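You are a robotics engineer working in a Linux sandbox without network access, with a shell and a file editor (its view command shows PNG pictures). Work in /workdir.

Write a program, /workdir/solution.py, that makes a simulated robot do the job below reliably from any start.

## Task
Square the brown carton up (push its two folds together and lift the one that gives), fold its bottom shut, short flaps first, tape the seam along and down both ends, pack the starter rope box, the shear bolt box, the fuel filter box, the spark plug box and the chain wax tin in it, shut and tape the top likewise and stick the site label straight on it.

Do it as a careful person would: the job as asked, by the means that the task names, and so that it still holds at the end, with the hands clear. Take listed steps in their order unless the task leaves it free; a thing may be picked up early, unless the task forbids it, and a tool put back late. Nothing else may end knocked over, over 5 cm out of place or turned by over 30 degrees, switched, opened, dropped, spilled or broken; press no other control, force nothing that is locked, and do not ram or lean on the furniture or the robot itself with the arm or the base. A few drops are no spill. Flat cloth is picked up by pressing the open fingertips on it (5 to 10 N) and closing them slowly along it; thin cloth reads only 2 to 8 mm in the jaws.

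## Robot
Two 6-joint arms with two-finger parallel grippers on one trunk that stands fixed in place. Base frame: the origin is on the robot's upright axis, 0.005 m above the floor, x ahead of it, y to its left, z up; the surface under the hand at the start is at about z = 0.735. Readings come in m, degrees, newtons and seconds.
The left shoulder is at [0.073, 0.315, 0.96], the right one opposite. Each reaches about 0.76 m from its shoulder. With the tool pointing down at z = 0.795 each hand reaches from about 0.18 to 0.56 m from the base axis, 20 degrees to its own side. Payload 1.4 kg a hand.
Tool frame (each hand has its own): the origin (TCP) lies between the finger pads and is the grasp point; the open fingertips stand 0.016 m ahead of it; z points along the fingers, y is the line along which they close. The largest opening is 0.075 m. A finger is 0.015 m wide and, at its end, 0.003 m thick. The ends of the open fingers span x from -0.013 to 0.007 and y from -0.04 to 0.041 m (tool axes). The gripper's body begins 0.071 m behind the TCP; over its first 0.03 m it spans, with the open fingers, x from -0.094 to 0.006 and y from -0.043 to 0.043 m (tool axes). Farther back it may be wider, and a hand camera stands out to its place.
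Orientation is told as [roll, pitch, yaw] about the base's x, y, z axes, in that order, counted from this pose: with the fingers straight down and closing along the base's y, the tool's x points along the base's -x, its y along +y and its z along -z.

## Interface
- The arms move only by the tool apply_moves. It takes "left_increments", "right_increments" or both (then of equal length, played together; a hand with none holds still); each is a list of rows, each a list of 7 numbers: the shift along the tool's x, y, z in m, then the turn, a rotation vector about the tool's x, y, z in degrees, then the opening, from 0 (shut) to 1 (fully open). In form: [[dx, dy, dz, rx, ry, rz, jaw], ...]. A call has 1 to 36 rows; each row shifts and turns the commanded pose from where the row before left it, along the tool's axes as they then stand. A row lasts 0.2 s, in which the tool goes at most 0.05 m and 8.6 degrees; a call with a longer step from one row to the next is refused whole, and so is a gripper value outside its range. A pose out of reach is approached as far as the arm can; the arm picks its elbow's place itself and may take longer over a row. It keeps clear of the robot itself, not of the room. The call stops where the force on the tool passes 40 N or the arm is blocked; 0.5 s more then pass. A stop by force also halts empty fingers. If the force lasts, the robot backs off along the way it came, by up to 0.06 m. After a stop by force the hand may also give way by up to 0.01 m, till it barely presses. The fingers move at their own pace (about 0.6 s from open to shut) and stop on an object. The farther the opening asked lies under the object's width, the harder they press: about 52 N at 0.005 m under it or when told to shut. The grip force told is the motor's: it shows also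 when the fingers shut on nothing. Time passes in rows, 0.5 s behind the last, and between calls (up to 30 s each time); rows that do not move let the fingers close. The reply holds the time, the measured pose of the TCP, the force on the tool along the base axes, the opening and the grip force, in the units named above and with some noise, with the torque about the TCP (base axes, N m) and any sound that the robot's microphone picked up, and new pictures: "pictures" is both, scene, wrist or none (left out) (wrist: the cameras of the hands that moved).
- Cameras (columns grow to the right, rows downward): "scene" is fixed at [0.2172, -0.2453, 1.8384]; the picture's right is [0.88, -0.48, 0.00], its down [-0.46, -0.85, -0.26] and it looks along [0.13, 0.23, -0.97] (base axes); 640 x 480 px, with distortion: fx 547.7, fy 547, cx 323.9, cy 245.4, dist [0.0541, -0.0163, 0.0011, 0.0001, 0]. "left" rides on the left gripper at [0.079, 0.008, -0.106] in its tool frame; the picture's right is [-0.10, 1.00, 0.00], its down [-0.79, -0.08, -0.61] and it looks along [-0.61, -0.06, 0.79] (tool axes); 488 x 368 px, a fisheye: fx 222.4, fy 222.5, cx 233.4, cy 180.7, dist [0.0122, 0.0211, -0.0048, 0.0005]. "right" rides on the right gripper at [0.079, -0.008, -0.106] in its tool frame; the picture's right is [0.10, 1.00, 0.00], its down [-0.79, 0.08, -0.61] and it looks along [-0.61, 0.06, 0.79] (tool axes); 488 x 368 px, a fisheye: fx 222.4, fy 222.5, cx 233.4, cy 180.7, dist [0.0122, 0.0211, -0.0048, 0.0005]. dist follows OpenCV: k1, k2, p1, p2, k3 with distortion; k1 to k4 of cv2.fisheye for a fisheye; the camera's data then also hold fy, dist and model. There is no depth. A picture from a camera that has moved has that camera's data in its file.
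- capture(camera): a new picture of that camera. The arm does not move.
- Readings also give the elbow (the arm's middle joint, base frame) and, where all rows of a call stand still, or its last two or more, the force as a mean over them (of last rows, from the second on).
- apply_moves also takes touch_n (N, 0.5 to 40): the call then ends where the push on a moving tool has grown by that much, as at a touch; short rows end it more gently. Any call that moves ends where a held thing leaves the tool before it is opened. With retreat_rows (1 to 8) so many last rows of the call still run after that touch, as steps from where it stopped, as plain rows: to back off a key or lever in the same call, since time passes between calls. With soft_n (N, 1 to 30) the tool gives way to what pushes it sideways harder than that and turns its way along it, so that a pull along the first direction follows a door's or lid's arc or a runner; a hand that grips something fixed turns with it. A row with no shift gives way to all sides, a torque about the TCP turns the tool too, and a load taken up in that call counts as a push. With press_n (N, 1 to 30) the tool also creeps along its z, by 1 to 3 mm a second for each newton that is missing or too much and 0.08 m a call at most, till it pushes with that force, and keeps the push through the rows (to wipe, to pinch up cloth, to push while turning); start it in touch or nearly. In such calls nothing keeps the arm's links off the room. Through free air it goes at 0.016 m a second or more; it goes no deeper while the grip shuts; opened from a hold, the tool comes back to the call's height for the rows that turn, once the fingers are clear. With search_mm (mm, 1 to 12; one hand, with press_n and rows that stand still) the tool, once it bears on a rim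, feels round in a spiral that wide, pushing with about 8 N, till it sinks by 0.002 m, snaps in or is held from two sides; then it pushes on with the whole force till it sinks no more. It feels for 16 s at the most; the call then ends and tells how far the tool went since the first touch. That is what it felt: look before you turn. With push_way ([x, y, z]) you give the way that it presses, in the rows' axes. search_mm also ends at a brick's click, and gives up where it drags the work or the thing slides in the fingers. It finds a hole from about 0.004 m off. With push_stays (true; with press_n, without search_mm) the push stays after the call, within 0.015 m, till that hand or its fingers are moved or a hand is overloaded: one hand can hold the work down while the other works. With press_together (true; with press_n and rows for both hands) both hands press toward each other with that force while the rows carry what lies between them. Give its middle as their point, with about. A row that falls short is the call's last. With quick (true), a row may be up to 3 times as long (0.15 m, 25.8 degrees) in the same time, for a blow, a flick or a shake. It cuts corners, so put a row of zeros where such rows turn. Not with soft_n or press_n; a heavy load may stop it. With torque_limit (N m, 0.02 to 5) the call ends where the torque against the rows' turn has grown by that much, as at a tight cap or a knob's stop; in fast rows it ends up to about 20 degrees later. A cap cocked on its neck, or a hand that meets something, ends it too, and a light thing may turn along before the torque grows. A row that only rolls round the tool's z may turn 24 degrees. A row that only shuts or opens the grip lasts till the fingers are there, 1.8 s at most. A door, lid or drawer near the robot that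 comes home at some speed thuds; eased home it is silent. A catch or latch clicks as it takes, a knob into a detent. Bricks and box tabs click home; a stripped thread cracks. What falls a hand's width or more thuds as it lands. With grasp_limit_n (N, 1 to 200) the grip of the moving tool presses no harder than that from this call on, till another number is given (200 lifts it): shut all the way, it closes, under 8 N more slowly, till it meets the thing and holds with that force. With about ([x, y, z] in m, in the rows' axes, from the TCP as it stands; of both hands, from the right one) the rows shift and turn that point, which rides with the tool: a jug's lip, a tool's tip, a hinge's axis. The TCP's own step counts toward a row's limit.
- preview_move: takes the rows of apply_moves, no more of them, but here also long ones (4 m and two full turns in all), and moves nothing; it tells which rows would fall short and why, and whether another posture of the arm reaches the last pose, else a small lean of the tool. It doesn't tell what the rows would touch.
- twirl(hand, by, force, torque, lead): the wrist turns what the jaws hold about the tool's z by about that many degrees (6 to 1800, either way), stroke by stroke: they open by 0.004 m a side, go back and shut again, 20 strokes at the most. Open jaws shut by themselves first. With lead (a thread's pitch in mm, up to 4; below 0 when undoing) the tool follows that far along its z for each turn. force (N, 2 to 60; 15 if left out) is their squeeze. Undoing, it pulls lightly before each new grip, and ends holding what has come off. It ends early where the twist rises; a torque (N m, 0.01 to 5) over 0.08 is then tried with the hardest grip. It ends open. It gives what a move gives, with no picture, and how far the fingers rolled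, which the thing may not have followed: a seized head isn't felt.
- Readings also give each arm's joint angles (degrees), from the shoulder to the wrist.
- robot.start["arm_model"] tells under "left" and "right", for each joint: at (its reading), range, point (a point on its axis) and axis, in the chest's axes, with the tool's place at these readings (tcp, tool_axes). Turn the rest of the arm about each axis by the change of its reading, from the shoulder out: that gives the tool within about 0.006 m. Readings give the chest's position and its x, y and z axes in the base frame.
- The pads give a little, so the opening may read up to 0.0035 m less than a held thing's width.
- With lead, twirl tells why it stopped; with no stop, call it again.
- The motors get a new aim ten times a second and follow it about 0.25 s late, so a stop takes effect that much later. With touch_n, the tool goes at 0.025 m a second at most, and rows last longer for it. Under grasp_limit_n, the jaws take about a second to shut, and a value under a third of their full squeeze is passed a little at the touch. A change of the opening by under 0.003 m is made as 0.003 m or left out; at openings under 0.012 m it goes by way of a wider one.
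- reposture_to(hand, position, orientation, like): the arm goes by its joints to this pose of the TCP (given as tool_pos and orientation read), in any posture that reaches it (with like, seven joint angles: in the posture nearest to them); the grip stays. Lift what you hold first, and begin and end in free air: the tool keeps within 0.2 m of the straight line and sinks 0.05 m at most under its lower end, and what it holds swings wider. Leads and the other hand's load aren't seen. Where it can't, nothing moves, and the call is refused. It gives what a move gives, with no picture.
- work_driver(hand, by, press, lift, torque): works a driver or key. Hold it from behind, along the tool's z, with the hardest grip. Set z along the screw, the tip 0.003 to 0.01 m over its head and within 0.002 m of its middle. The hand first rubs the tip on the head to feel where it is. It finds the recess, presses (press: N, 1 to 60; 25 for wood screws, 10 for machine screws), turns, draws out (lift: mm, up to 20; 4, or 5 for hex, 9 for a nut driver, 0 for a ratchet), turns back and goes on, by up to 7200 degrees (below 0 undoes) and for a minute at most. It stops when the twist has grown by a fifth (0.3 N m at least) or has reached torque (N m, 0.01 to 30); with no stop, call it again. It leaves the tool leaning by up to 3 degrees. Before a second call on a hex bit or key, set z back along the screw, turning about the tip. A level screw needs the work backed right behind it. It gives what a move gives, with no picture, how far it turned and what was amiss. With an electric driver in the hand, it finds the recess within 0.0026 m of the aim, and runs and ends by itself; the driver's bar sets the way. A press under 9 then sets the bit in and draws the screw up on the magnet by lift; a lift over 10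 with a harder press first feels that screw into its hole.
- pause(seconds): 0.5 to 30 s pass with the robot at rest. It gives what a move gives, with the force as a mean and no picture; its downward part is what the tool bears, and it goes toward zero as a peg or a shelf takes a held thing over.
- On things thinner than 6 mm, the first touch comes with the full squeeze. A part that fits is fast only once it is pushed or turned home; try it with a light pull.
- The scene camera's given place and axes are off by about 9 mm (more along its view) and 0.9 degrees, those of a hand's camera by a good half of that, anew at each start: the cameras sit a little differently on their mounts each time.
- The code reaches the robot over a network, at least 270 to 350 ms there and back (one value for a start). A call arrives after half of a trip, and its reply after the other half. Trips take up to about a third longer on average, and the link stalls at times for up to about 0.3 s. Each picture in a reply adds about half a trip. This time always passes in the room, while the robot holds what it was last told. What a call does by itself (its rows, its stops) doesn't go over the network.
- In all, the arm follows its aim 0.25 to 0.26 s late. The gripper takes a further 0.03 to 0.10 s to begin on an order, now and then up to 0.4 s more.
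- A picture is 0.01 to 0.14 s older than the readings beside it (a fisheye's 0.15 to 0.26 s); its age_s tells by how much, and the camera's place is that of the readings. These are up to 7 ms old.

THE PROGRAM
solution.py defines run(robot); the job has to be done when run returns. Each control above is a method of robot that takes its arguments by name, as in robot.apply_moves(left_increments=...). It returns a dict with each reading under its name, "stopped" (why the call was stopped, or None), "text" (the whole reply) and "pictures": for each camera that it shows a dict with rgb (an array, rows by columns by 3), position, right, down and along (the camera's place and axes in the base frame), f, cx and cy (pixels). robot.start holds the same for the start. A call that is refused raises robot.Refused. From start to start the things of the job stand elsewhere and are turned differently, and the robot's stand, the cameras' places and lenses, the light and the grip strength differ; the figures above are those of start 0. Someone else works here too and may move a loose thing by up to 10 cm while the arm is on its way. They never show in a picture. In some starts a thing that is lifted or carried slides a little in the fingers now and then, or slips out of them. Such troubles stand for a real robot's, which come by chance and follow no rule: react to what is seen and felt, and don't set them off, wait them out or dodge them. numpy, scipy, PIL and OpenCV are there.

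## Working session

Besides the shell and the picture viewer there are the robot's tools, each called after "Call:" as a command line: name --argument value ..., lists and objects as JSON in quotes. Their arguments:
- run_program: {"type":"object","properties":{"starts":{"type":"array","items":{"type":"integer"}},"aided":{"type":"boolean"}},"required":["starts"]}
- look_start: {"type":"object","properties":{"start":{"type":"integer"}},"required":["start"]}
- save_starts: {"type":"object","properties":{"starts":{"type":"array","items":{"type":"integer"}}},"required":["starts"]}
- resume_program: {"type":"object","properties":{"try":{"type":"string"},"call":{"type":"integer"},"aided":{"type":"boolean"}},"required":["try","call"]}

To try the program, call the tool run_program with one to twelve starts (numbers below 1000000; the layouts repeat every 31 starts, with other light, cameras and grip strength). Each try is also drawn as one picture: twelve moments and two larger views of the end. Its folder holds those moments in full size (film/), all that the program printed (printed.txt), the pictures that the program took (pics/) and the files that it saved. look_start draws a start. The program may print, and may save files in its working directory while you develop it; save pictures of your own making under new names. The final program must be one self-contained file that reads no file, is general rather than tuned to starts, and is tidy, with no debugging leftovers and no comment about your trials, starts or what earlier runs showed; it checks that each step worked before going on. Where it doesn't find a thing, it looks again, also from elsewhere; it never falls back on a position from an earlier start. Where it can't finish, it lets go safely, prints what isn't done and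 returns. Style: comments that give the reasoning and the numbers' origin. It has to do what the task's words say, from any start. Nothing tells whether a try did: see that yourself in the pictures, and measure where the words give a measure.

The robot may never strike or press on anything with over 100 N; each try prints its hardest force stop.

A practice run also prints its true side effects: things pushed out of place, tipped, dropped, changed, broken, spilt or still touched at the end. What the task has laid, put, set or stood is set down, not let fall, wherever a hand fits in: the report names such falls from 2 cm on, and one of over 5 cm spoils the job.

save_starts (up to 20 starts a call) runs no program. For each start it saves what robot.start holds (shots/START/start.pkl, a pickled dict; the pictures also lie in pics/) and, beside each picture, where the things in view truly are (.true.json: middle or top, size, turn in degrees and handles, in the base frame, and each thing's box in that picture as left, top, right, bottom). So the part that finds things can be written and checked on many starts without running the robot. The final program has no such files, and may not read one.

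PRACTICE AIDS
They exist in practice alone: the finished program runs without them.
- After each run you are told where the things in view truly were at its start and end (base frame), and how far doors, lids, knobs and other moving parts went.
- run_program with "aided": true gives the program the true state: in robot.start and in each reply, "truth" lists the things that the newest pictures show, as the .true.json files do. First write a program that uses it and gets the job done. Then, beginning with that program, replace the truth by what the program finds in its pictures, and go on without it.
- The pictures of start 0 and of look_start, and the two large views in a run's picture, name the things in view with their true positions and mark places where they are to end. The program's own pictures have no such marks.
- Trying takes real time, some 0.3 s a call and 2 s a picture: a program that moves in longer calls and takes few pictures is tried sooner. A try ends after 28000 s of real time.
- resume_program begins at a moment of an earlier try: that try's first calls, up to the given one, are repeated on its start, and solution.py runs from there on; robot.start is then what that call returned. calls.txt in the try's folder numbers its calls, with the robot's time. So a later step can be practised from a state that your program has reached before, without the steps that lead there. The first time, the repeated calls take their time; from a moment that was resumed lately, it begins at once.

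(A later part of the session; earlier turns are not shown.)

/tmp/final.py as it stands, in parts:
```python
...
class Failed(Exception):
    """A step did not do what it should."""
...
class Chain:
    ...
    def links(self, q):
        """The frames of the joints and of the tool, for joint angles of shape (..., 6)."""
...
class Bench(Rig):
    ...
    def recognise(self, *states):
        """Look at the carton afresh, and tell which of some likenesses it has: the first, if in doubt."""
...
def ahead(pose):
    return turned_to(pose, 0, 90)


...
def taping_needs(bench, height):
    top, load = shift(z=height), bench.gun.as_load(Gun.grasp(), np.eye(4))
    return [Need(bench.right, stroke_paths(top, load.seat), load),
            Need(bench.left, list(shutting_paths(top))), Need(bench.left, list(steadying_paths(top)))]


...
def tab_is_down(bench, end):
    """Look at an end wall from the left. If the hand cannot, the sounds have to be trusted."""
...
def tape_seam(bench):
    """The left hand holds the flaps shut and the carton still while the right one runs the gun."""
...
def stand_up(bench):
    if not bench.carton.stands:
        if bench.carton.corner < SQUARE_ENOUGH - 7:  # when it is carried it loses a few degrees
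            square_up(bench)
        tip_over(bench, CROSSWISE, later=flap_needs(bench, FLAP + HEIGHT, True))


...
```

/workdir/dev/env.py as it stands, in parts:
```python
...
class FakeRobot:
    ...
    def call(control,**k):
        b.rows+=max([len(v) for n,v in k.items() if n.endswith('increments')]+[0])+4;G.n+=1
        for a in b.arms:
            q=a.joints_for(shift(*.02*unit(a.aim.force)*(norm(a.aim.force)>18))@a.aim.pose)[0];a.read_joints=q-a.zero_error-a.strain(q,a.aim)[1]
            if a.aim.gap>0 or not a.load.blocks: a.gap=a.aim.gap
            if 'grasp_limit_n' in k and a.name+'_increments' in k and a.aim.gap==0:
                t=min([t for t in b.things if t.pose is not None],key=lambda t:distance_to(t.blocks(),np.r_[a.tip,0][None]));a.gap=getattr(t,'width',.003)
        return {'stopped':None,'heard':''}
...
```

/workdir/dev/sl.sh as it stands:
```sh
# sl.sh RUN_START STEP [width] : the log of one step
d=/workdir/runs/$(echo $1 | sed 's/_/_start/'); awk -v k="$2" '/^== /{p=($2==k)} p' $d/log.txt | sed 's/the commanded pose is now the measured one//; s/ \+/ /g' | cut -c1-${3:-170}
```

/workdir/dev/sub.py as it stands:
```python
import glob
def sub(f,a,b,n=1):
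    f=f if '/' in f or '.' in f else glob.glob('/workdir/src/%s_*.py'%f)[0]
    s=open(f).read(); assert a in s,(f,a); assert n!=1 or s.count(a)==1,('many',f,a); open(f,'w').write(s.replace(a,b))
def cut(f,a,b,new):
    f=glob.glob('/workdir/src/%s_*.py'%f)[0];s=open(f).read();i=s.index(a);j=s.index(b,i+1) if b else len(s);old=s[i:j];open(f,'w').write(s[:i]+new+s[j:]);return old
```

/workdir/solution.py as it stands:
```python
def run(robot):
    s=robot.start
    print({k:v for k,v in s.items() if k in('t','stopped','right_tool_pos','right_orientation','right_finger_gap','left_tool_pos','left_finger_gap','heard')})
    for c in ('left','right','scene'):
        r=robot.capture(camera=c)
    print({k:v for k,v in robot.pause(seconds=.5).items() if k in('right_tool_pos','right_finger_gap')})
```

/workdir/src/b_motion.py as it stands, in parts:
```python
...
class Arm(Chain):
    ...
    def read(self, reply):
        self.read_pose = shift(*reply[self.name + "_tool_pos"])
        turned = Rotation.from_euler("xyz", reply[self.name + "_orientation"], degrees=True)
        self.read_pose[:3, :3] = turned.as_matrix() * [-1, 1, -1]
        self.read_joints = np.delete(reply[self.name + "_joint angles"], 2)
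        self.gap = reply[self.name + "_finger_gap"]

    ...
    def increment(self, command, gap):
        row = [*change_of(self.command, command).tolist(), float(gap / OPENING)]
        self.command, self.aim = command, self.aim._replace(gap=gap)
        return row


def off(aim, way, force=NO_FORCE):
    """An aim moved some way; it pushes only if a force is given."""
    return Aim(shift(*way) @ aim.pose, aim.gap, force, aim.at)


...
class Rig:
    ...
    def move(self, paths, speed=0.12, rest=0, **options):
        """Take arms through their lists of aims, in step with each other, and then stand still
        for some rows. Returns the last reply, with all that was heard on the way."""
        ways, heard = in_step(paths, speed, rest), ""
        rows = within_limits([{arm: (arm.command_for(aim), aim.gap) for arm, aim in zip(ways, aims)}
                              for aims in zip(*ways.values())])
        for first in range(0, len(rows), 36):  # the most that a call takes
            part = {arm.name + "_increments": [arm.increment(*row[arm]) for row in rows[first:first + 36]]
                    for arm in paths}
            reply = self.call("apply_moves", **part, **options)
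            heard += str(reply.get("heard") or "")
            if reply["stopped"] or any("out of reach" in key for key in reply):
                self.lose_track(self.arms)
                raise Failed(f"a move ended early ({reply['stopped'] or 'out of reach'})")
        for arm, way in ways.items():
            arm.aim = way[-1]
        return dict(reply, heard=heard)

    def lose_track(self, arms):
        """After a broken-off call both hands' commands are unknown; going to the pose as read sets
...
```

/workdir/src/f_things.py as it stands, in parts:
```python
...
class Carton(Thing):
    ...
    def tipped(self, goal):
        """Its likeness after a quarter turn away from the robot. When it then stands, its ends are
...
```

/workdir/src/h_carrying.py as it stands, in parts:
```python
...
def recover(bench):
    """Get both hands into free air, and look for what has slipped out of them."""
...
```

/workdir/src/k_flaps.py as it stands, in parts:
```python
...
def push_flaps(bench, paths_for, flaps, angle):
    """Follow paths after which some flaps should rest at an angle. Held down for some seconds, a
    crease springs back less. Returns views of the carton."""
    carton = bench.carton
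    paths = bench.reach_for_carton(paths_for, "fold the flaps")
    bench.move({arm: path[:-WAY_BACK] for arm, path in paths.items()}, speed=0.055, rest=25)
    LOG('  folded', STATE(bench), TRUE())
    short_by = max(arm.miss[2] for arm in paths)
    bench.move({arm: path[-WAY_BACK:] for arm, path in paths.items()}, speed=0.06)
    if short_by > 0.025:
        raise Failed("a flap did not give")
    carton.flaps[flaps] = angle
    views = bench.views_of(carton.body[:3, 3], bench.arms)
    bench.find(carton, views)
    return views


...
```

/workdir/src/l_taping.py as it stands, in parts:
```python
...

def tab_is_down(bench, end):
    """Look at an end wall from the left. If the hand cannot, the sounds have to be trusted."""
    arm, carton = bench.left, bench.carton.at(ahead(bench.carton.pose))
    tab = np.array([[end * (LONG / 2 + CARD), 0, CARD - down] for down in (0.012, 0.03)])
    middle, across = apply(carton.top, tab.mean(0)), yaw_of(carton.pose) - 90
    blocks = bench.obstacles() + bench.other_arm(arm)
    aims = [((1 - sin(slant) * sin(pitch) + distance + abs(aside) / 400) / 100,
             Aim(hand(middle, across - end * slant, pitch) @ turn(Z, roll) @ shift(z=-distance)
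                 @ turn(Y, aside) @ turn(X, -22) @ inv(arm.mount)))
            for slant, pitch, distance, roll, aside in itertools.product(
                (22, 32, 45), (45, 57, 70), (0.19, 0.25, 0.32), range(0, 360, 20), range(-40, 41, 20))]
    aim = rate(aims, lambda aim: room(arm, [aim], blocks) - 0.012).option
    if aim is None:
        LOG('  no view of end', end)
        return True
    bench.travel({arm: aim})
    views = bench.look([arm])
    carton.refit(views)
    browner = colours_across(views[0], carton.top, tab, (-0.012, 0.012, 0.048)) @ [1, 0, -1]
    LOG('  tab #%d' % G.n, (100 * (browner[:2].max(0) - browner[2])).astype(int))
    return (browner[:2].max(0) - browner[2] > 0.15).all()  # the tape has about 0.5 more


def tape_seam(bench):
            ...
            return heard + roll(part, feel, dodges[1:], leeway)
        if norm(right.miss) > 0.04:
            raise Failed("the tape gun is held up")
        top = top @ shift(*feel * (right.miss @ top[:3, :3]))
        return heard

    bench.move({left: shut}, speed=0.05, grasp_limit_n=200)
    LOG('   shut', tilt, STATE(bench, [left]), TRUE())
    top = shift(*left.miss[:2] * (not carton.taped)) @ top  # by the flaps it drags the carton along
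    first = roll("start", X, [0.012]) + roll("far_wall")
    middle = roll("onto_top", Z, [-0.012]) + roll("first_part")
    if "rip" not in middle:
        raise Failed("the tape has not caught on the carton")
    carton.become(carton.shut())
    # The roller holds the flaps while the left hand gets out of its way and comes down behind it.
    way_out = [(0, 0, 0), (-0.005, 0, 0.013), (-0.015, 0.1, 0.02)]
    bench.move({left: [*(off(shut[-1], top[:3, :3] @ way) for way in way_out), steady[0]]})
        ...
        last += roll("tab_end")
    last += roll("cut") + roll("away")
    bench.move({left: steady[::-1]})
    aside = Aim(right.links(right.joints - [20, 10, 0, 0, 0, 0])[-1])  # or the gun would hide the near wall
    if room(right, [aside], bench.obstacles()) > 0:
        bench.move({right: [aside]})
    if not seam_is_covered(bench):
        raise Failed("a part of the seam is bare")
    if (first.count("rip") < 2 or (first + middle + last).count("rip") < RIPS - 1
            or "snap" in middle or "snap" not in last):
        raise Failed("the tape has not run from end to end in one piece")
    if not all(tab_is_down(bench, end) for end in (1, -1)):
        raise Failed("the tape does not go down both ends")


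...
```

View /workdir/v/a.png

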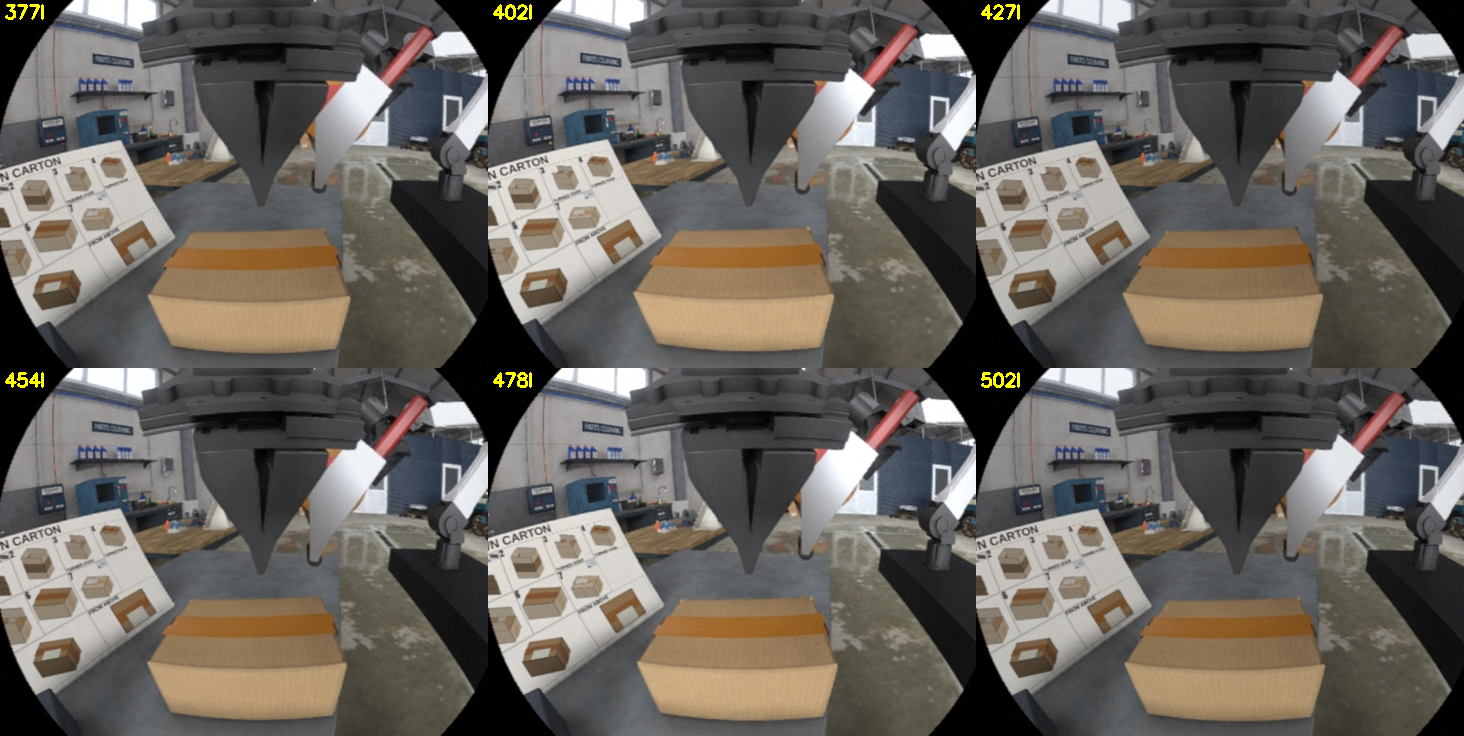

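```bash
cd /workdir && sed -n 290,456p runs/162_start233/calls.txt | awk '{printf "%s:%.1f ", $1, $2-p; p=$2; if ($4!="apply_moves") printf "[%s] ", $4}'; echo; cat dev/mk.py; sh dev/sl.sh 163_223 15 | cut -c1-200 | head -70
```

```text
290:958.2 291:4.0 292:1.1 293:8.5 294:3.0 295:4.2 296:3.6 297:1.1 298:4.4 299:1.0 300:2.6 301:1.8 302:1.0 303:2.1 304:5.9 305:1.1 306:1.4 307:4.2 308:6.1 309:3.6 310:2.5 311:2.2 312:5.2 313:7.1 314:4.5 315:1.8 316:3.3 317:3.4 318:2.2 319:1.5 320:3.0 321:3.6 322:3.9 323:1.6 324:2.2 325:1.0 326:1.3 327:1.1 328:6.0 329:1.0 330:1.5 331:4.4 332:5.8 333:3.4 334:2.5 335:2.2 336:5.3 337:7.3 338:4.4 339:1.9 340:3.4 341:3.4 342:2.2 343:1.5 344:3.0 345:4.0 346:3.8 347:1.7 348:2.2 349:1.0 350:1.3 351:1.1 352:6.0 353:1.0 354:1.4 355:4.4 356:5.8 357:3.6 358:2.4 359:2.2 360:5.3 361:7.2 362:4.5 363:1.8 364:3.3 365:3.4 366:2.3 367:1.5 368:3.1 369:3.6 370:4.0 371:1.7 372:2.1 373:1.1 374:1.2 375:1.1 376:2.8 377:1.0 378:6.7 379:1.0 380:1.5 381:4.3 382:5.9 383:3.4 384:2.5 385:2.2 386:5.2 387:7.3 388:4.5 389:1.8 390:3.3 391:3.5 392:2.3 393:1.4 394:3.0 395:3.7 396:3.8 397:1.7 398:2.2 399:1.1 400:1.3 401:1.1 402:6.2 403:1.0 404:1.5 405:4.3 406:6.0 407:3.7 408:2.4 409:2.2 410:5.4 411:7.2 412:4.4 413:1.8 414:3.3 415:3.4 416:2.3 417:3.0 418:3.7 419:3.8 420:1.7 421:2.2 422:1.1 423:1.3 424:1.0 425:6.0 426:1.0 427:1.4 428:4.3 429:6.1 430:3.6 431:2.4 432:2.2 433:5.3 434:7.0 435:4.6 436:1.8 437:3.3 438:3.5 439:2.2 440:3.1 441:3.6 442:3.8 443:1.7 444:2.1 445:1.0 446:1.3 447:1.1 448:5.8 449:2.3 450:2.4 451:1.0 452:4.9 
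# mk.py [from=RUN_startS:STEP] [stop=K] [dbg=N] [x=extra.py]  -> solution.py (dev build)
import sys,glob,pickle
A=dict(a.split('=') for a in sys.argv[1:]);C={k:int(v) for k,v in A.items() if k in('stop','dbg','split')}
if 'cams' in A: C['cams']=A['cams']
if 'from' in A:
    r,k=A['from'].split(':');r,s=r.split('_');d=glob.glob('/workdir/runs/%03d_start%s'%(int(r),s))[0];C['src']=d+('/fail.pkl' if k=='f' else '/state%02d.pkl'%int(k));C['first']=int(A.get('first',k))
    print('resume',d.split('/')[-1],pickle.load(open(C['src'],'rb'))[1]['n'])
s=''.join(open(f).read() for f in sorted(glob.glob('/workdir/src/*.py')))+'\nCFG=%r\n'%C+open('/workdir/dev/freeze.py').read()+open('/workdir/dev/hook.py').read()+(open(A['x']).read() if 'x' in A else '')
compile(s,'solution.py','exec');open('/workdir/solution.py','w').write(s)
== 15 tape the top #305 t=1046 cpu=118
 fit #307 tape gun [ 0.3 -0.528] [-6] m0.81 597 d[-1 0 0] 
 take tape gun |r e[-2 1 -3] 0d F[0 0 2] g21
 fit #313 carton [ 0.449 -0.173] [-178 88 58 95 66 123] m0.72 1059 d[ 1 -1 1] bbf=90 btf=52 ftf=52 lbf=89 ltf=96 lw=92 rtf=95 brown=[0.456, -0.097] 2
 gauge #314 tape gun [0.637 2.351 2.661] 0.905 238.4 False
 shut (12, 43, 8) |l e[-4 -4 -3] 1d F[ 2 0 21] g37 bbf=90 btf=90 fbf=90 ftf=90 lbf=89 ltf=96 lw=92 brown=[0.455, -0.097] 2
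 start 1 False |r e[7 1 1] 2d F[ 5 1 -3] g21 w=92 brown=[0.455, -0.097] 2
 far_wall 1 False |r e[-5 -1 -7] 1d F[ 5 -1 -3] g21 w=92 brown=[0.455, -0.097] 2
 onto_top 1 False |r e[-7 0 -7] 1d F[2 0 2] g21 w=92 brown=[0.455, -0.097] 2
 first_part 1 False |r e[ 3 -2 7] 2d F[-7 3 -7] g21 w=92 brown=[0.455, -0.097] 2
 along 0 True |r e[ 8 -1 3] 2d F[3 1 7] g21 f=95 brown=[0.455, -0.097] 2
 to_edge 0 False |r e[ 6 -3 1] 2d F[ 0 1 -6] g21 f=95 brown=[0.455, -0.097] 2
 round_edge 0 False |r e[-4 -3 -7] 1d F[-2 2 -2] g21 f=95 brown=[0.455, -0.097] 2
 near_wall 1 False |r e[-1 0 -2] 0d F[-5 0 -2] g21 f=95 brown=[0.455, -0.097] 2
 tab_end 1 True |r e[ 0 0 -2] 0d F[-6 0 -2] g21 f=95 brown=[0.455, -0.097] 2
 cut 0 True |r e[-8 19 13] 4d F[-11 0 2] g21 f=95 brown=[0.455, -0.097] 2
 away 0 False |r e[-2 -2 -4] 1d F[ 0 2 -6] g21 f=95 brown=[0.455, -0.097] 2
 fit #332 carton [ 0.449 -0.171] [-179 90 90 90 90 90] m0.81 734 d[ 0 2 -1] btf=90 fbf=90 ftf=90 ltf=96 lw=92 rtf=95 brown=[0.455, -0.097] 2
 seam [20 35 47 4 1 0 -1 2 0 0 -2]
 FAILED #332 a part of the seam is bare
 fit #336 carton [ 0.449 -0.172] [-178 89 90 90 90 90] m0.66 952 d[-1 -1 1] btf=90 fbf=90 ftf=90 lbf=89 ltf=96 lw=92 rtf=95 brown=[0.455, -0.097] 2
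 gauge #337 tape gun [-0.32 0.108 0.311] 0.8485 231.8 False
 shut (12, 43, 8) |l e[-13 9 -3] 4d F[-1 2 24] g35 bbf=90 btf=90 fbf=90 ftf=90 lbf=89 ltf=96 lw=92 brown=[0.455, -0.097] 2
 start 1 False |r e[ 4 1 -1] 1d F[ 9 0 -2] g21 w=92 brown=[0.455, -0.097] 2
 far_wall 1 False |r e[-3 1 -7] 1d F[-2 1 -5] g21 w=92 brown=[0.455, -0.097] 2
 onto_top 1 False |r e[-7 0 -7] 1d F[1 0 3] g21 w=92 brown=[0.455, -0.097] 2
 first_part 1 False |r e[ 4 -1 8] 2d F[-2 1 -5] g21 w=92 brown=[0.455, -0.097] 2
 along 4 False |r e[ 7 -2 3] 2d F[2 0 5] g21 f=95 brown=[0.455, -0.097] 2
 to_edge 1 False |r e[ 5 -3 1] 2d F[ 0 1 -6] g21 f=95 brown=[0.455, -0.097] 2
 round_edge 0 False |r e[-4 -4 -7] 1d F[-1 -2 -3] g21 f=95 brown=[0.455, -0.097] 2
 near_wall 1 False |r e[-2 -1 -2] 0d F[-6 0 -2] g21 f=95 brown=[0.455, -0.097] 2
 tab_end 1 True |r e[ 0 0 -1] 0d F[-5 1 -1] g21 f=95 brown=[0.455, -0.097] 2
 cut 0 True |r e[-8 18 13] 4d F[-10 0 2] g21 f=95 brown=[0.455, -0.097] 2
 away 0 False |r e[-3 -1 -5] 0d F[ 0 2 -6] g21 f=95 brown=[0.455, -0.097] 2
 fit #355 carton [ 0.449 -0.171] [-179 90 90 90 90 90] m0.68 712 d[ 0 1 -1] btf=90 fbf=90 ftf=90 ltf=96 lw=92 rtf=95 brown=[0.455, -0.097] 2
 seam [17 38 52 67 66 74 76 81 80 78 79]
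 fit #357 carton [ 0.446 -0.162] [ 7 90 90 90 90 90] m0.70 443 d[-3 9 6] btf=90 fbf=90 ftf=90 ltf=96 rtf=95 brown=[0.455, -0.097] 2
 tab #357 [78 59]
 fit #359 carton [ 0.444 -0.169] [ 0 90 90 90 90 90] m0.58 406 d[-5 2 -1] btf=90 fbf=90 ftf=90 lbf=89 ltf=96 lw=92 rtf=95 brown=[0.455, -0.097] 2
 tab #359 [66 63]
```

```bash
cd /workdir && sh dev/sl.sh 163_223 5 | cut -c1-200 | head -50; sh dev/sl.sh 163_233 15 | cut -c1-200 | head -30
```

```text
== 5 tape the bottom #102 t=381 cpu=68
 fit #104 tape gun [ 0.299 -0.522] [-6] m0.77 574 d[2 1 1] 
 take tape gun |r e[-3 2 -2] 0d F[1 0 2] g21
 fit #110 carton [ 0.437 -0.176] [175 87 55 90 55 103] m0.84 1121 d[0 0 0] bbf=52 fbf=52 lbf=94 lw=87 rbf=97 brown=[0.453, -0.101] 175
 gauge #111 tape gun [-1.365 0.315 4.029] 0.7698 291.2 False
 shut (12, 43, 8) |l e[-2 -4 3] 1d F[ 1 -2 21] g34 bbf=90 fbf=90 lbf=94 rbf=97 brown=[0.446, -0.102] 172
 start 1 False |r e[3 1 0] 1d F[ 6 -1 -3] g21 97 brown=[0.446, -0.102] 172
 far_wall 1 False |r e[-1 0 -4] 1d F[ 4 0 -2] g21 97 brown=[0.441, -0.104] 170
 onto_top 1 False |r e[-5 0 -4] 2d F[ 2 -2 4] g21 97 brown=[0.441, -0.104] 170
 first_part 1 False |r e[ 3 -1 0] 1d F[-5 2 -7] g21 97 brown=[0.441, -0.104] 170
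 along 4 False |r e[1 3 1] 1d F[ 2 -2 6] g21 97 brown=[0.441, -0.105] 170
 to_edge 0 False |r e[0 2 1] 1d F[-2 1 -6] g21 97 brown=[0.441, -0.105] 170
 round_edge 0 False |r e[-12 14 5] 3d F[-7 0 1] g21 97 brown=[0.442, -0.095] 170
 round_edge 0 False |r e[-1 -4 -4] 1d F[-1 -2 -1] g21 97 brown=[0.441, -0.101] 170
 near_wall 0 False |r e[ 2 -2 3] 1d F[-6 -2 0] g21 97 brown=[0.442, -0.101] 172
 tab_end 0 False |r e[ 0 -1 1] 0d F[-7 -1 -1] g21 97 brown=[0.442, -0.101] 172
 cut 0 True |r e[ 3 16 14] 4d F[-9 0 -2] g21 f=97 brown=[0.444, -0.1] 174
 away 0 False |r e[-1 1 0] 0d F[ 0 0 -6] g21 f=97 brown=[0.444, -0.1] 174
 fit #130 carton [ 0.431 -0.189] [176 90 90 90 90 90] m0.76 509 d[ -6 -13 1] bbf=90 fbf=90 lbf=94 lw=92 rbf=97 brown=[0.443, -0.109] 174
 seam [33 42 33 23 18 32 60 72 77 2 4]
 FAILED #130 the tape has not run from end to end in one piece
 fit #134 carton [ 0.434 -0.184] [174 91 90 90 90 90] m0.76 1009 d[ 3 5 -2] bbf=90 fbf=90 lbf=94 lw=92 rbf=97 brown=[0.443, -0.109] 174
 gauge #135 tape gun [-1.122 -2.545 1.255] 0.8645 379.8 False
 shut (12, 43, 8) |l e[-9 0 -2] 2d F[ 0 1 22] g35 bbf=90 fbf=90 lbf=94 rbf=97 brown=[0.445, -0.112] 174
 start 1 False |r e[-9 1 -6] 2d F[ 3 -2 -4] g21 97 brown=[0.436, -0.117] 169
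 far_wall 1 False |r e[-2 0 -4] 1d F[ 4 -1 -2] g21 97 brown=[0.436, -0.117] 169
 onto_top 1 False |r e[-4 2 -3] 1d F[ 2 -1 6] g21 97 brown=[0.436, -0.117] 169
 first_part 0 False |r e[ 5 -2 4] 2d F[-4 2 -6] g21 97 brown=[0.436, -0.117] 169
 along 5 False |r e[ 4 -2 0] 1d F[1 0 7] g21 97 brown=[0.436, -0.117] 169
 to_edge 1 False |r e[0 0 0] 1d F[-1 0 -6] g21 97 brown=[0.436, -0.117] 169
 round_edge 0 False |r e[-8 -1 -6] 2d F[-2 2 -2] g21 97 brown=[0.436, -0.116] 169
 near_wall 2 False |r e[ 1 -5 0] 1d F[-5 -2 -2] g21 97 brown=[0.436, -0.117] 170
 cut 0 True |r e[1 7 4] 1d F[-7 0 -5] g21 97 brown=[0.438, -0.107] 172
 away 0 False |r e[-1 2 0] 1d F[ 0 -1 -5] g21 97 brown=[0.438, -0.107] 172
 fit #152 carton [ 0.422 -0.2 ] [174 90 90 90 90 90] m0.71 493 d[-12 -16 1] bbf=90 fbf=90 lbf=94 lw=92 rbf=97 brown=[0.436, -0.12] 172
 seam [47 39 28 16 17 37 63 75 80 80 83]
 fit #154 carton NO [ 0.424 -0.188] [-4 90 90 90 90 90] m0.95 432 d[ 2 12 2] bbf=90 fbf=90 lbf=94 lw=92 rbf=97 brown=[0.436, -0.12] 172
 tab #154 [39 40]
 fit #156 carton [ 0.428 -0.197] [-8 91 90 90 90 90] m0.65 530 d[ 6 3 -2] bbf=90 fbf=90 rbf=97 brown=[0.436, -0.12] 172
 tab #156 [90 78]
== 15 tape the top #290 t=969 cpu=87
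 fit #292 tape gun [ 0.498 -0.354] [3] m0.63 558 d[-2 -1 0] 
 take tape gun |r e[-4 1 -2] 0d F[0 1 2] g21
 fit #298 carton [ 0.48 -0.069] [-170 88 60 95 59 112] m0.61 1078 d[ 7 -1 1] btf=52 ftf=52 lbf=89 ltf=93 lw=92 rtf=96 brown=[0.469, 0.008] 10
 gauge #299 tape gun [0.936 5.771 2.986] 0.9054 269.8 False
 shut (15, 48, 11) |l e[-5 -1 -2] 1d F[-1 0 22] g34 btf=90 ftf=90 lbf=89 ltf=93 lw=92 rtf=96 brown=[0.469, 0.008] 10
 start 1 False |r e[6 2 2] 1d F[ 7 2 -3] g21 f=96 brown=[0.469, 0.008] 10
 far_wall 1 False |r e[-4 -2 -6] 1d F[ 7 1 -2] g21 f=96 brown=[0.469, 0.008] 10
 onto_top 1 False |r e[-5 -1 -7] 1d F[1 0 1] g21 f=96 brown=[0.469, 0.008] 10
 first_part 0 False |r e[ 3 0 11] 2d F[-7 0 -6] g21 f=96 brown=[0.469, 0.008] 10
 along 5 False |r e[2 1 4] 1d F[3 2 7] g21 f=96 brown=[0.469, 0.008] 10
 to_edge 1 False |r e[ 3 -2 3] 1d F[ 0 2 -7] g21 f=96 brown=[0.469, 0.008] 10
 round_edge 1 False |r e[-11 -1 -7] 2d F[-2 -1 -3] g21 f=96 brown=[0.469, 0.008] 10
 near_wall 1 False |r e[-1 1 4] 1d F[-6 -1 -1] g21 f=96 brown=[0.469, 0.008] 10
 cut 0 True |r e[-2 5 3] 1d F[-8 2 -6] g21 f=96 brown=[0.469, 0.008] 10
 away 0 False |r e[-3 2 1] 0d F[-1 1 -8] g21 f=96 brown=[0.469, 0.008] 10
 fit #316 carton [ 0.472 -0.066] [-171 90 90 90 90 90] m0.77 831 d[-7 3 -1] btf=90 fbf=90 ftf=90 ltf=93 lw=92 rtf=96 brown=[0.469, 0.008] 10
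 seam [40 46 58 61 67 74 78 80 83 87 93]
 fit #318 carton [ 0.472 -0.059] [14 90 90 90 90 90] m0.79 499 d[0 8 5] btf=90 ftf=90 ltf=93 rbf=89 rtf=96 brown=[0.469, 0.008] 10
 tab #318 [78 70]
 fit #320 carton [ 0.469 -0.064] [ 8 90 90 90 90 90] m0.58 675 d[-3 2 -1] btf=90 fbf=90 ftf=90 lbf=89 ltf=93 lw=92 brown=[0.469, 0.008] 10
 tab #320 [71 65]
```

```bash
cd /workdir && cat > /tmp/x.py <<'E'
_first=[1]
def f2(b):
    if _first:
        _first.pop(); b.call('pause',seconds=.5)
        for a in b.arms: a.aim=Aim(a.links(a.read_joints)[-1],0 if a is b.right else a.gap)
        b.lose_track(b.arms)
        b.recognise(b.carton)
    try: tape_seam(b)
    except Failed as e: print('FAILED',e); recover(b)
    try: tape_seam(b)
    except Failed as e: print('FAILED',e); recover(b)
    print([tab_is_down(b,e) for e in (1,-1)])
STEPS[15]=("tape",f2)
E
python3 dev/mk.py from=163_233:16 first=15 stop=16 dbg=0 x=/tmp/x.py; cat dev/hook.py | head -90
```

```text
resume 163_start233 320

# ======== dev hook
np.set_printoptions(precision=3,suppress=True,linewidth=220)
class G: n=0;t=0;b=None;f=None;truth={};seen={};views=[]
def LOG(*a):
    if G.f is None: G.f=open('log.txt','w')
    print(*['%.4g'%x if isinstance(x,float) else x for x in a],file=G.f,flush=True)
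def TRUE():
    S=G.seen
    return ' '.join('%s=%d'%(''.join(w[0] for w in n.split()),t['now']) for n,t in sorted(S.items()) if 'now' in t and abs(t['now'])>2 and n not in('back wall','right wall'))+''.join(' %s=%s %d'%(n[:5],S[n]['centre'][:2],S[n]['yaw']) for n in ('brown carton',) if n in S)
def STATE(b,arms=None):
    return ' '.join('|%s e%s %.0fd F%s g%d'%(a.name[0],((apply(a.pose,a.aim.at)-apply(a.aim.pose,a.aim.at))*1e3).round().astype(int),norm(change_of(a.pose,a.aim.pose)[3:]),a.felt.round().astype(int),a.gap*1e3) for a in arms or b.arms)
def DBG(tag,level=1):
    b=G.b
    if level<=CFG.get('dbg',1):
        r=_call(b,'apply_moves',**{a.name+'_increments':[[0]*6+[float(a.aim.gap/OPENING)]] for a in b.arms},pictures=CFG.get('cams','both'))
        for a in b.arms:
            if a.name in r['pictures']: View(r['pictures'][a.name],a,b.arms)
    LOG('  >',tag,'#%d t=%.0f'%(G.n,G.t),STATE(b),TRUE())
_call0=Rig.call
def _call(s,control,**k):
    G.n+=1
    r=_call0(s,control,**k);G.t=r['t']
    for a in s.arms: a.felt=np.array(r[a.name+'_force'])
    G.seen={t['name'].replace('brown carton ',''):t for t in r.get('truth',[])};G.truth.update(G.seen)
    odd={a:v for a,v in r.items() if not a.startswith(('left_','right_','chest','left joints','right joints','stopped ')) and a not in('t','text','truth','pictures','stops so far') and v}
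    if 'scene' in (r.get('pictures') or {}): os.makedirs('views',exist_ok=True);pickle.dump(dict(r['pictures']['scene']),open('views/%03d_scene.pkl'%G.n,'wb'))
    if odd and list(odd)!=['heard'] or 'thud' in str(odd): LOG('  !! #%d'%G.n,odd,STATE(s))
    return r
Rig.call=_call
_move=Rig.move
def _mv(s,paths,speed=.12,rest=0,**k):
    n=CFG.get('split',0);L=max(map(len,paths.values()))
    if not n or speed>.2 or L<=n: return _move(s,paths,speed,rest,**k)
    h=''
    for i in range(0,L,n):
        r=_move(s,{a:p[i:i+n] or p[-1:] for a,p in paths.items()},speed,rest*(i+n>=L),**k);h+=r['heard'];DBG('%d/%d'%(min(i+n,L),L))
    return dict(r,heard=h)
Rig.move=_mv
_vinit=View.__init__
def _vi(s,*a):
    _vinit(s,*a);s.n=G.n;os.makedirs('views',exist_ok=True)
    pickle.dump(dict(s.__dict__,arm=s.arm.name,loads={a.name:tuple(x)[1:] for a,x in s.loads.items()},states={a.name:x for a,x in s.states.items()}),open('views/%03d_%s.pkl'%(G.n,s.arm.name),'wb'))
View.__init__=_vi
_acc=Thing.accept
def _ac(s,f):
    old=s.pose;r=_acc(s,f)
    if G.n>18 or not r: LOG('  fit #%d'%G.n,s.name,'' if r else 'NO',f.values[:2],np.round(f.values[2:]).astype(int),'m%.2f %d'%(f.match,f.shown),'' if old is None else 'd%s'%np.round(np.r_[(f.values[:2]-old[:2,3])*1e3,wrap(f.values[2]-yaw_of(old))]).astype(int),TRUE() if s.name=='carton' else '')
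    return r
Thing.accept=_ac
_finit=Failed.__init__
def _fi(s,*a):
    _finit(s,*a);LOG('  FAILED #%d'%G.n,*a);G.lost=getattr(G,'lost',0)+('nowhere' in a[0])
    if G.lost>1: raise KeyError('lost')
Failed.__init__=_fi
def run(robot):
    import traceback
    first=0;src=CFG.get('src')
    if src:
        class R0: start=pickle.load(open('/workdir/shots/0/start.pkl','rb'))
        b=Bench(R0);b.robot=robot;m=thaw(b,src);G.n=m['n'];first=CFG['first'];G.truth=m.get('truth',{})
    else: b=Bench(robot)
    G.b=b
    try:
        for k,(name,step,*ar) in enumerate(STEPS):
            if k<first: continue
            freeze(b,'state%02d.pkl'%k,n=G.n,truth=G.truth)
            if k>=CFG.get('stop',99): break
            LOG('== %d %s #%d t=%.0f cpu=%.0f'%(k,name,G.n,G.t,time.process_time()));persist(step,b,*ar)
        else: freeze(b,'state%02d.pkl'%(k+1),n=G.n,truth=G.truth)
        if 'extra' in globals(): extra(b);freeze(b,'state99.pkl',n=G.n,truth=G.truth)
        LOG('== END #%d t=%.0f'%(G.n,G.t))
    except Exception as e:
        LOG(traceback.format_exc() if not isinstance(e,Failed) and getattr(G,"lost",0)<2 else ' <- '.join('%s:%d'%(x.name,x.lineno) for x in traceback.extract_tb(e.__traceback__)[::-1]));freeze(b,'fail.pkl',n=G.n,truth=G.truth);print('FAIL',e)
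        CFG['dbg']=9;DBG('fail')
def peek(b,arm,P,ways):
    for yaw,pitch,d in ways:
        aim=Aim(hand(P,yaw,pitch)@turn(Y,-20)@shift(z=-d)@turn(Y,20)@shift(*FINGERTIP-arm.mount[:3,3]),0)
        if room(arm,[aim],b.obstacles()+b.other_arm(arm))>.005: b.travel({arm:aim});b.look([arm]);LOG('peek',G.n,yaw,pitch,d);return
    LOG('no peek')
def INSIDE(b):
    if 'brown carton' not in G.truth: return ''
    c=G.truth['brown carton'];F=placed(*c['centre'][:2],0,c['yaw'])@shift(y=-.077);F=F@turn(Z,180*(F[0,1]<0));z=.96-b.left.shoulder[2,3]
    return ' '.join('%s%s y%d t%s;'%(g.name.split()[1],(apply(inv(F),np.array(t['centre'])-z*Z)*1e3).round().astype(int),wrap(t['yaw']-c['yaw'],180),t.get('tilt','')) for g in b.goods for t in [G.seen.get(g.name)] if t and norm(np.array(t['centre'][:2])-F[:2,3])<.13)
```

Call:
resume_program --try "162_start233" --call 327 --aided true

```text
start 233: the program ran to its end; ended at 1256 s after 60 calls; force stops 0; side effects: sp gun is still touched; picture: runs/166_start233/film.png
truly, at the start (base frame, m): brown carton middle [0.497, 0.008, 0.749], turned -94.0 degrees; starter rope box middle [0.668, 0.324, 0.759], turned 161.0 degrees; brown carton inside top [0.453, 0.011, 0.826], turned -94.0 degrees; shear bolt box middle [0.466, 0.366, 0.762], turned 62.0 degrees; fuel filter box middle [0.513, 0.233, 0.766], turned 7.0 degrees; spark plug box middle [0.43, 0.241, 0.76], turned -104.0 degrees; chain wax tin middle [0.47, -0.524, 0.765], turned 138.0 degrees; site label middle [0.653, 0.2, 0.823], turned -113.0 degrees; brown carton back bottom flap middle [0.399, -0.135, 0.758], turned to 0.0 degrees (shut 90.0, open 0.0); brown carton front bottom flap middle [0.408, 0.014, 0.749], turned to 0.0 degrees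 (shut 90.0, open 0.0); brown carton back wall middle [0.487, -0.141, 0.758], turned to 178.0 degrees (shut 90.0, open 0.0); brown carton left bottom flap middle [0.415, 0.049, 0.756], turned to 0.0 degrees (shut 90.0, open 0.0); brown carton left wall middle [0.499, 0.043, 0.756], turned to 2.0 degrees (shut 90.0, open 0.0); brown carton back top flap middle [0.576, -0.147, 0.758], turned to 0.0 degrees (shut 90.0, open 0.0); brown carton front top flap middle [0.586, 0.003, 0.749], turned to 0.0 degrees (shut 90.0, open 0.0); brown carton left top flap middle [0.584, 0.038, 0.756], turned to 0.0 degrees (shut 90.0, open 0.0)
truly, at the end (base frame, m): brown carton middle [0.464, 0.008, 0.8], turned 10.0 degrees; site label middle [0.653, 0.2, 0.823], turned -113.0 degrees; red tape gun middle [0.32, -0.18, 1.06], turned -16.0 degrees; brown carton left top flap middle [0.403, -0.082, 0.844], turned to 93.5 degrees (shut 90.0, open 0.0); brown carton left wall middle [0.365, -0.087, 0.8], turned to 91.8 degrees (shut 90.0, open 0.0); brown carton front top flap middle [0.471, -0.029, 0.85], turned to 90.6 degrees (shut 90.0, open 0.0); brown carton back top flap middle [0.479, -0.106, 0.85], turned to 90.3 degrees (shut 90.0, open 0.0); brown carton right top flap middle [0.548, -0.053, 0.841], turned to 98.0 degrees (shut 90.0, open 0.0); brown carton right wall middle [0.585, -0.048, 0.8], turned to 91.8 degrees (shut 90.0, open 0.0); label feeder middle [0.677, 0.19, 0.785], turned -113.0 degrees
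truly, parts that move: brown carton back bottom flap turns from 90 (shut) to 0 (open) degrees: 0 at the start, -5 to 90.5 on the way, 90 at the end; brown carton front bottom flap turns from 90 (shut) to 0 (open) degrees: 0 at the start, -1.5 to 90.5 on the way, 90 at the end; brown carton back wall turns from 90 (shut) to 0 (open) degrees: 178 at the start, 45 to 178 on the way, 88.2 at the end; brown carton left bottom flap turns from 90 (shut) to 0 (open) degrees: 0 at the start, 0 to 162.2 on the way, 89.7 at the end; brown carton left wall turns from 90 (shut) to 0 (open) degrees: 2 at the start, 2 to 135 on the way, 91.8 at the end; brown carton back top flap turns from 90 (shut) to 0 (open) degrees: 0 at the start, -2.3 to 90.4 on the way, 90.3 at the end; brown carton front top flap turns from 90 (shut) to 0 (open) degrees: 0 at the start, -1.1 to 90.6 on the way, 90.6 at the end; brown carton left top flap turns from 90 (shut) to 0 (open) degrees: 0 at the start, 0 to 156.8 on the way, 93.5 at the end
FAILED the tape has not run from end to end in one piece
[np.True_, np.True_]
```

```bash
cd /workdir && cut -c1-150 runs/166_start233/log.txt
```

```text
== 15 tape #320 t=0 cpu=1
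  became 0.9194
  fit #325 carton  [ 0.467 -0.064] [-171   90   90   90   90   90] m0.90 756 d[0 0 0] btf=90 fbf=90 ftf=90 lbf=89 ltf=93 lw=91 brown=[0.464, 0.009] 10
  fit #327 carton  [ 0.47  -0.066] [-170   90   90   90   90   90] m0.55 982 d[ 2 -3  1] btf=90 fbf=90 ftf=90 lbf=89 ltf=93 lw=91 rtf=94 brown=[0.464,
  gauge #328 tape gun [ 0.449 -2.742 -2.327] 0.7211 253.8 False
   shut (12, 48, 8) |l e[-19  12  -9] 5d F[-4  4 25] g34 bbf=90 btf=90 fbf=90 ftf=90 lbf=89 ltf=93 lw=91 brown=[0.464, 0.009] 10
   start 1 False |r e[ 9  2 -2] 2d F[ 7  1 -5] g21 w=91 brown=[0.464, 0.009] 10
   far_wall 1 False |r e[-1 -1 -5] 1d F[ 3  1 -3] g21 w=91 brown=[0.464, 0.009] 10
   onto_top 1 False |r e[-6 -1 -8] 2d F[4 0 4] g21 w=91 brown=[0.464, 0.009] 10
   first_part 0 False |r e[ 4  1 12] 2d F[-9  0 -6] g21 w=91 brown=[0.464, 0.009] 10
   along 5 False |r e[4 0 6] 1d F[3 1 6] g21 f=97 brown=[0.464, 0.009] 10
   to_edge 0 False |r e[ 5 -1  6] 1d F[ 1  2 -7] g21 f=97 brown=[0.464, 0.009] 10
   round_edge 1 False |r e[-13  12  10] 3d F[-5 -3  1] g21 f=97 brown=[0.464, 0.009] 10
   round_edge 0 False |r e[ 0 -3 -2] 1d F[ 0 -1 -3] g21 f=97 brown=[0.464, 0.009] 10
   near_wall 1 False |r e[-1  1  1] 0d F[-6 -2 -1] g21 f=97 brown=[0.464, 0.009] 10
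   tab_end 1 True |r e[0 1 3] 0d F[-6 -1 -1] g21 f=97 brown=[0.464, 0.009] 10
   cut 0 True |r e[-3 13 15] 3d F[-11  -1   0] g21 f=97 brown=[0.464, 0.009] 10
   away 0 False |r e[-3  0  0] 1d F[ 0  1 -5] g21 f=97 brown=[0.464, 0.009] 10
  fit #347 carton  [ 0.468 -0.066] [-170   90   90   90   90   90] m0.76 752 d[-2  1  0] btf=90 fbf=90 ftf=90 lbf=89 ltf=93 lw=91 rtf=97 brown=[0.464,
  seam [41 48 55 58 63 71 76 78 81 81 81]
  fit #349 carton  [ 0.469 -0.059] [14 90 90 90 90 90] m0.80 476 d[1 7 5] btf=90 fbf=90 ftf=90 ltf=93 rbf=89 rtf=97 brown=[0.464, 0.009] 10
  tab #349 [71 73]
  fit #351 carton  [ 0.466 -0.064] [ 9 90 90 90 90 90] m0.58 691 d[-2  2 -1] bbf=90 btf=90 fbf=90 ftf=90 lbf=89 ltf=93 lw=91 brown=[0.464, 0.009] 10
  tab #351 [72 71]
  fit #354 carton  [ 0.471 -0.068] [-170   90   90   90   90   90] m0.43 987 d[ 3 -2  1] btf=90 fbf=90 ftf=90 lbf=89 ltf=93 lw=91 rtf=97 brown=[0.464,
  gauge #355 tape gun [-0.093  0.715 -0.203] 0.8593 292.3 False
   shut (12, 48, 8) |l e[-19  11  -8] 5d F[-4  2 25] g35 bbf=90 btf=90 fbf=90 ftf=90 lbf=89 ltf=93 lw=91 brown=[0.464, 0.009] 10
   start 1 False |r e[11  3  4] 2d F[ 9  1 -2] g21 w=91 brown=[0.464, 0.009] 10
   far_wall 1 False |r e[-2  1 -4] 1d F[ 9  1 -2] g21 w=91 brown=[0.464, 0.009] 10
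   onto_top 1 False |r e[-5  2 -7] 1d F[-1  1  0] g21 w=91 brown=[0.464, 0.009] 10
   first_part 1 False |r e[ 3  1 12] 2d F[-5  1 -6] g21 w=91 brown=[0.464, 0.009] 10
   along 4 False |r e[0 2 5] 1d F[2 1 6] g21 f=98 brown=[0.464, 0.008] 10
   to_edge 0 False |r e[3 1 6] 1d F[ 0  1 -4] g21 f=98 brown=[0.464, 0.008] 10
   round_edge 1 False |r e[-16  14  10] 4d F[-6 -2  2] g21 f=98 brown=[0.464, 0.008] 10
   round_edge 0 False |r e[-3 -1 -4] 1d F[ 0 -1 -5] g21 f=98 brown=[0.464, 0.008] 10
   near_wall 0 False |r e[-2  1  2] 0d F[-6 -2 -1] g21 f=98 brown=[0.464, 0.008] 10
   tab_end 0 False |r e[0 2 1] 1d F[-6 -2 -1] g21 f=98 brown=[0.464, 0.008] 10
   cut 0 True |r e[-3 15 14] 4d F[-8  0 -3] g21 f=98 brown=[0.464, 0.008] 10
   away 0 False |r e[-2  4  1] 1d F[-1  1 -6] g21 f=98 brown=[0.464, 0.008] 10
  fit #374 carton  [ 0.469 -0.067] [-170   90   90   90   90   90] m0.85 730 d[-3  1  0] btf=90 fbf=90 ftf=90 lbf=89 ltf=93 lw=91 rtf=98 brown=[0.464,
  seam [38 47 61 61 64 74 73 83 81 81 84]
  FAILED #374 the tape has not run from end to end in one piece
  fit #378 carton  [ 0.469 -0.058] [15 90 90 90 90 90] m0.79 475 d[0 8 5] btf=90 fbf=90 ftf=90 ltf=93 rtf=98 brown=[0.464, 0.008] 10
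  tab #378 [86 76]
  fit #380 carton  [ 0.466 -0.065] [ 9 90 90 90 90 90] m0.59 740 d[-3  2 -1] bbf=90 btf=90 fbf=90 ftf=90 lbf=89 ltf=93 lw=91 brown=[0.464, 0.008] 10
  tab #380 [75 72]
== END #380 t=1256
```

```bash
cd /workdir && cp -r src /tmp/src_bak26 && python3 - <<'E'
exec(open('/workdir/dev/sub.py').read())
sub('l','''def tab_is_down(bench, end):
    """Look at an end wall from the left. If the hand cannot, the sounds have to be trusted."""''','''def tab_is_down(bench, end, by_ear):
    """Look at an end wall from the left. If the hand cannot, the sounds have to be trusted."""''')
sub('l','''        LOG('  no view of end', end)
        return True''','''        LOG('  no view of end', end)
        return by_ear''')
sub('l','''    carton = bench.carton
    needs = taping_needs(bench, carton.top[2, 3])''','''    carton, again = bench.carton, bench.carton.taped
    needs = taping_needs(bench, carton.top[2, 3])''')
sub('l','''(not carton.taped)) @ top''','''(not again)) @ top''')
sub('l','''    if (first.count("rip") < 2 or (first + middle + last).count("rip") < RIPS - 1
            or "snap" in middle or "snap" not in last):
        raise Failed("the tape has not run from end to end in one piece")
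    if not all(tab_is_down(bench, end) for end in (1, -1)):
        raise Failed("the tape does not go down both ends")''','''    if "snap" in middle or "snap" not in last:
        raise Failed("the tape has not run from end to end in one piece")
    # Rips are a rough measure: too few of them are worth a second strip, and then the sight decides.
    by_ear = first.count("rip") >= 2 and (first + middle + last).count("rip") >= RIPS - 1
    if not (by_ear or again):
        raise Failed("the strip of tape sounded short")
    if not all(tab_is_down(bench, end, by_ear) for end in (1, -1)):
        raise Failed("the tape does not go down both ends")''')
sub('b','''            if reply["stopped"] or any("out of reach" in key for key in reply):
                self.lose_track(self.arms)''','''            if reply["stopped"] or any("out of reach" in key for key in reply):
                for arm in paths:  # the jaws keep the order of the row at which the call ended
                    gaps = [row[arm][1] for row in rows]
                    arm.aim = arm.aim._replace(gap=max((gap for gap in gaps if gap < arm.gap + 0.003), default=min(gaps)))
                self.lose_track(self.arms)''')
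E
grep -n "taped" src/*.py | cut -c1-170; grep -c "no view of end" runs/1[4-6]*/log.txt | grep -v ":0" | wc -l;  grep -l "no view of end" runs/1[4-6]*/log.txt; awk 'length>120' src/*.py | wc -l; awk 'length>120' src/*.py | cut -c1-200
```

```text
src/f_things.py:178:        self.taped = False  # whether the flaps at +z are
src/f_things.py:190:        """Its likeness with the upper flaps taped down."""
src/f_things.py:192:        other.corner, other.flaps[:4], other.taped = 90.0, 90, True
src/f_things.py:202:            other.corner, other.taped = 180 - self.corner, False
src/f_things.py:254:                 *np.where(self.taped, 0.01, 2 + self.flaps[:4] / 10)]
src/l_taping.py:64:    """A fingertip bears on the taped part of the left flap."""
src/l_taping.py:125:    carton, again = bench.carton, bench.carton.taped
src/z_run.py:28:    if carton.taped and carton.stands:
0
2
                    arm.aim = arm.aim._replace(gap=max((gap for gap in gaps if gap < arm.gap + 0.003), default=min(gaps)))
    LOG('  gauge #%d' % G.n, thing.name, found.values[[0, 2, 3]] * [1e3, 1e3, 1], found.match, found.shown, found is far)
```

```bash
cd /workdir && python3 - <<'E'
exec(open('/workdir/dev/sub.py').read())
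sub('b','''                for arm in paths:  # the jaws keep the order of the row at which the call ended
                    gaps = [row[arm][1] for row in rows]
                    arm.aim = arm.aim._replace(gap=max((gap for gap in gaps if gap < arm.gap + 0.003), default=min(gaps)))
''','''                for arm in paths:
                    arm.stopped_among([row[arm][1] for row in rows])
''')
sub('b','''        self.command, self.aim = command, self.aim._replace(gap=gap)
        return row
''','''        self.command, self.aim = command, self.aim._replace(gap=gap)
        return row

    def stopped_among(self, gaps):
        """The jaws keep to the row at which a call has ended, and not to its last one."""
        reached = [gap for gap in gaps if gap < self.gap + 0.003]
        self.aim = self.aim._replace(gap=max(reached, default=min(gaps)))
''')
E
cat > /tmp/x.py <<'E'
_first=[1]
def f2(b):
    if _first:
        _first.pop(); b.call('pause',seconds=.5)
        for a in b.arms: a.aim=Aim(a.links(a.read_joints)[-1],a.gap); a.stopped_among([0,a.gap] if a.gap>.02 else [0,.037]); print(a.name,a.gap,a.aim.gap)
        b.lose_track(b.arms)
        recover(b)
        if b.recognise(b.carton.tipped(ahead(b.carton.pose)), b.carton.at(b.carton.pose)) > 0:
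            raise Failed("the carton did not tip over")
    stand_up(b)
STEPS[2]=("stand",f2)
E
python3 dev/mk.py from=163_227:2 stop=3 dbg=0 x=/tmp/x.py
```

```text
resume 163_start227 54
```

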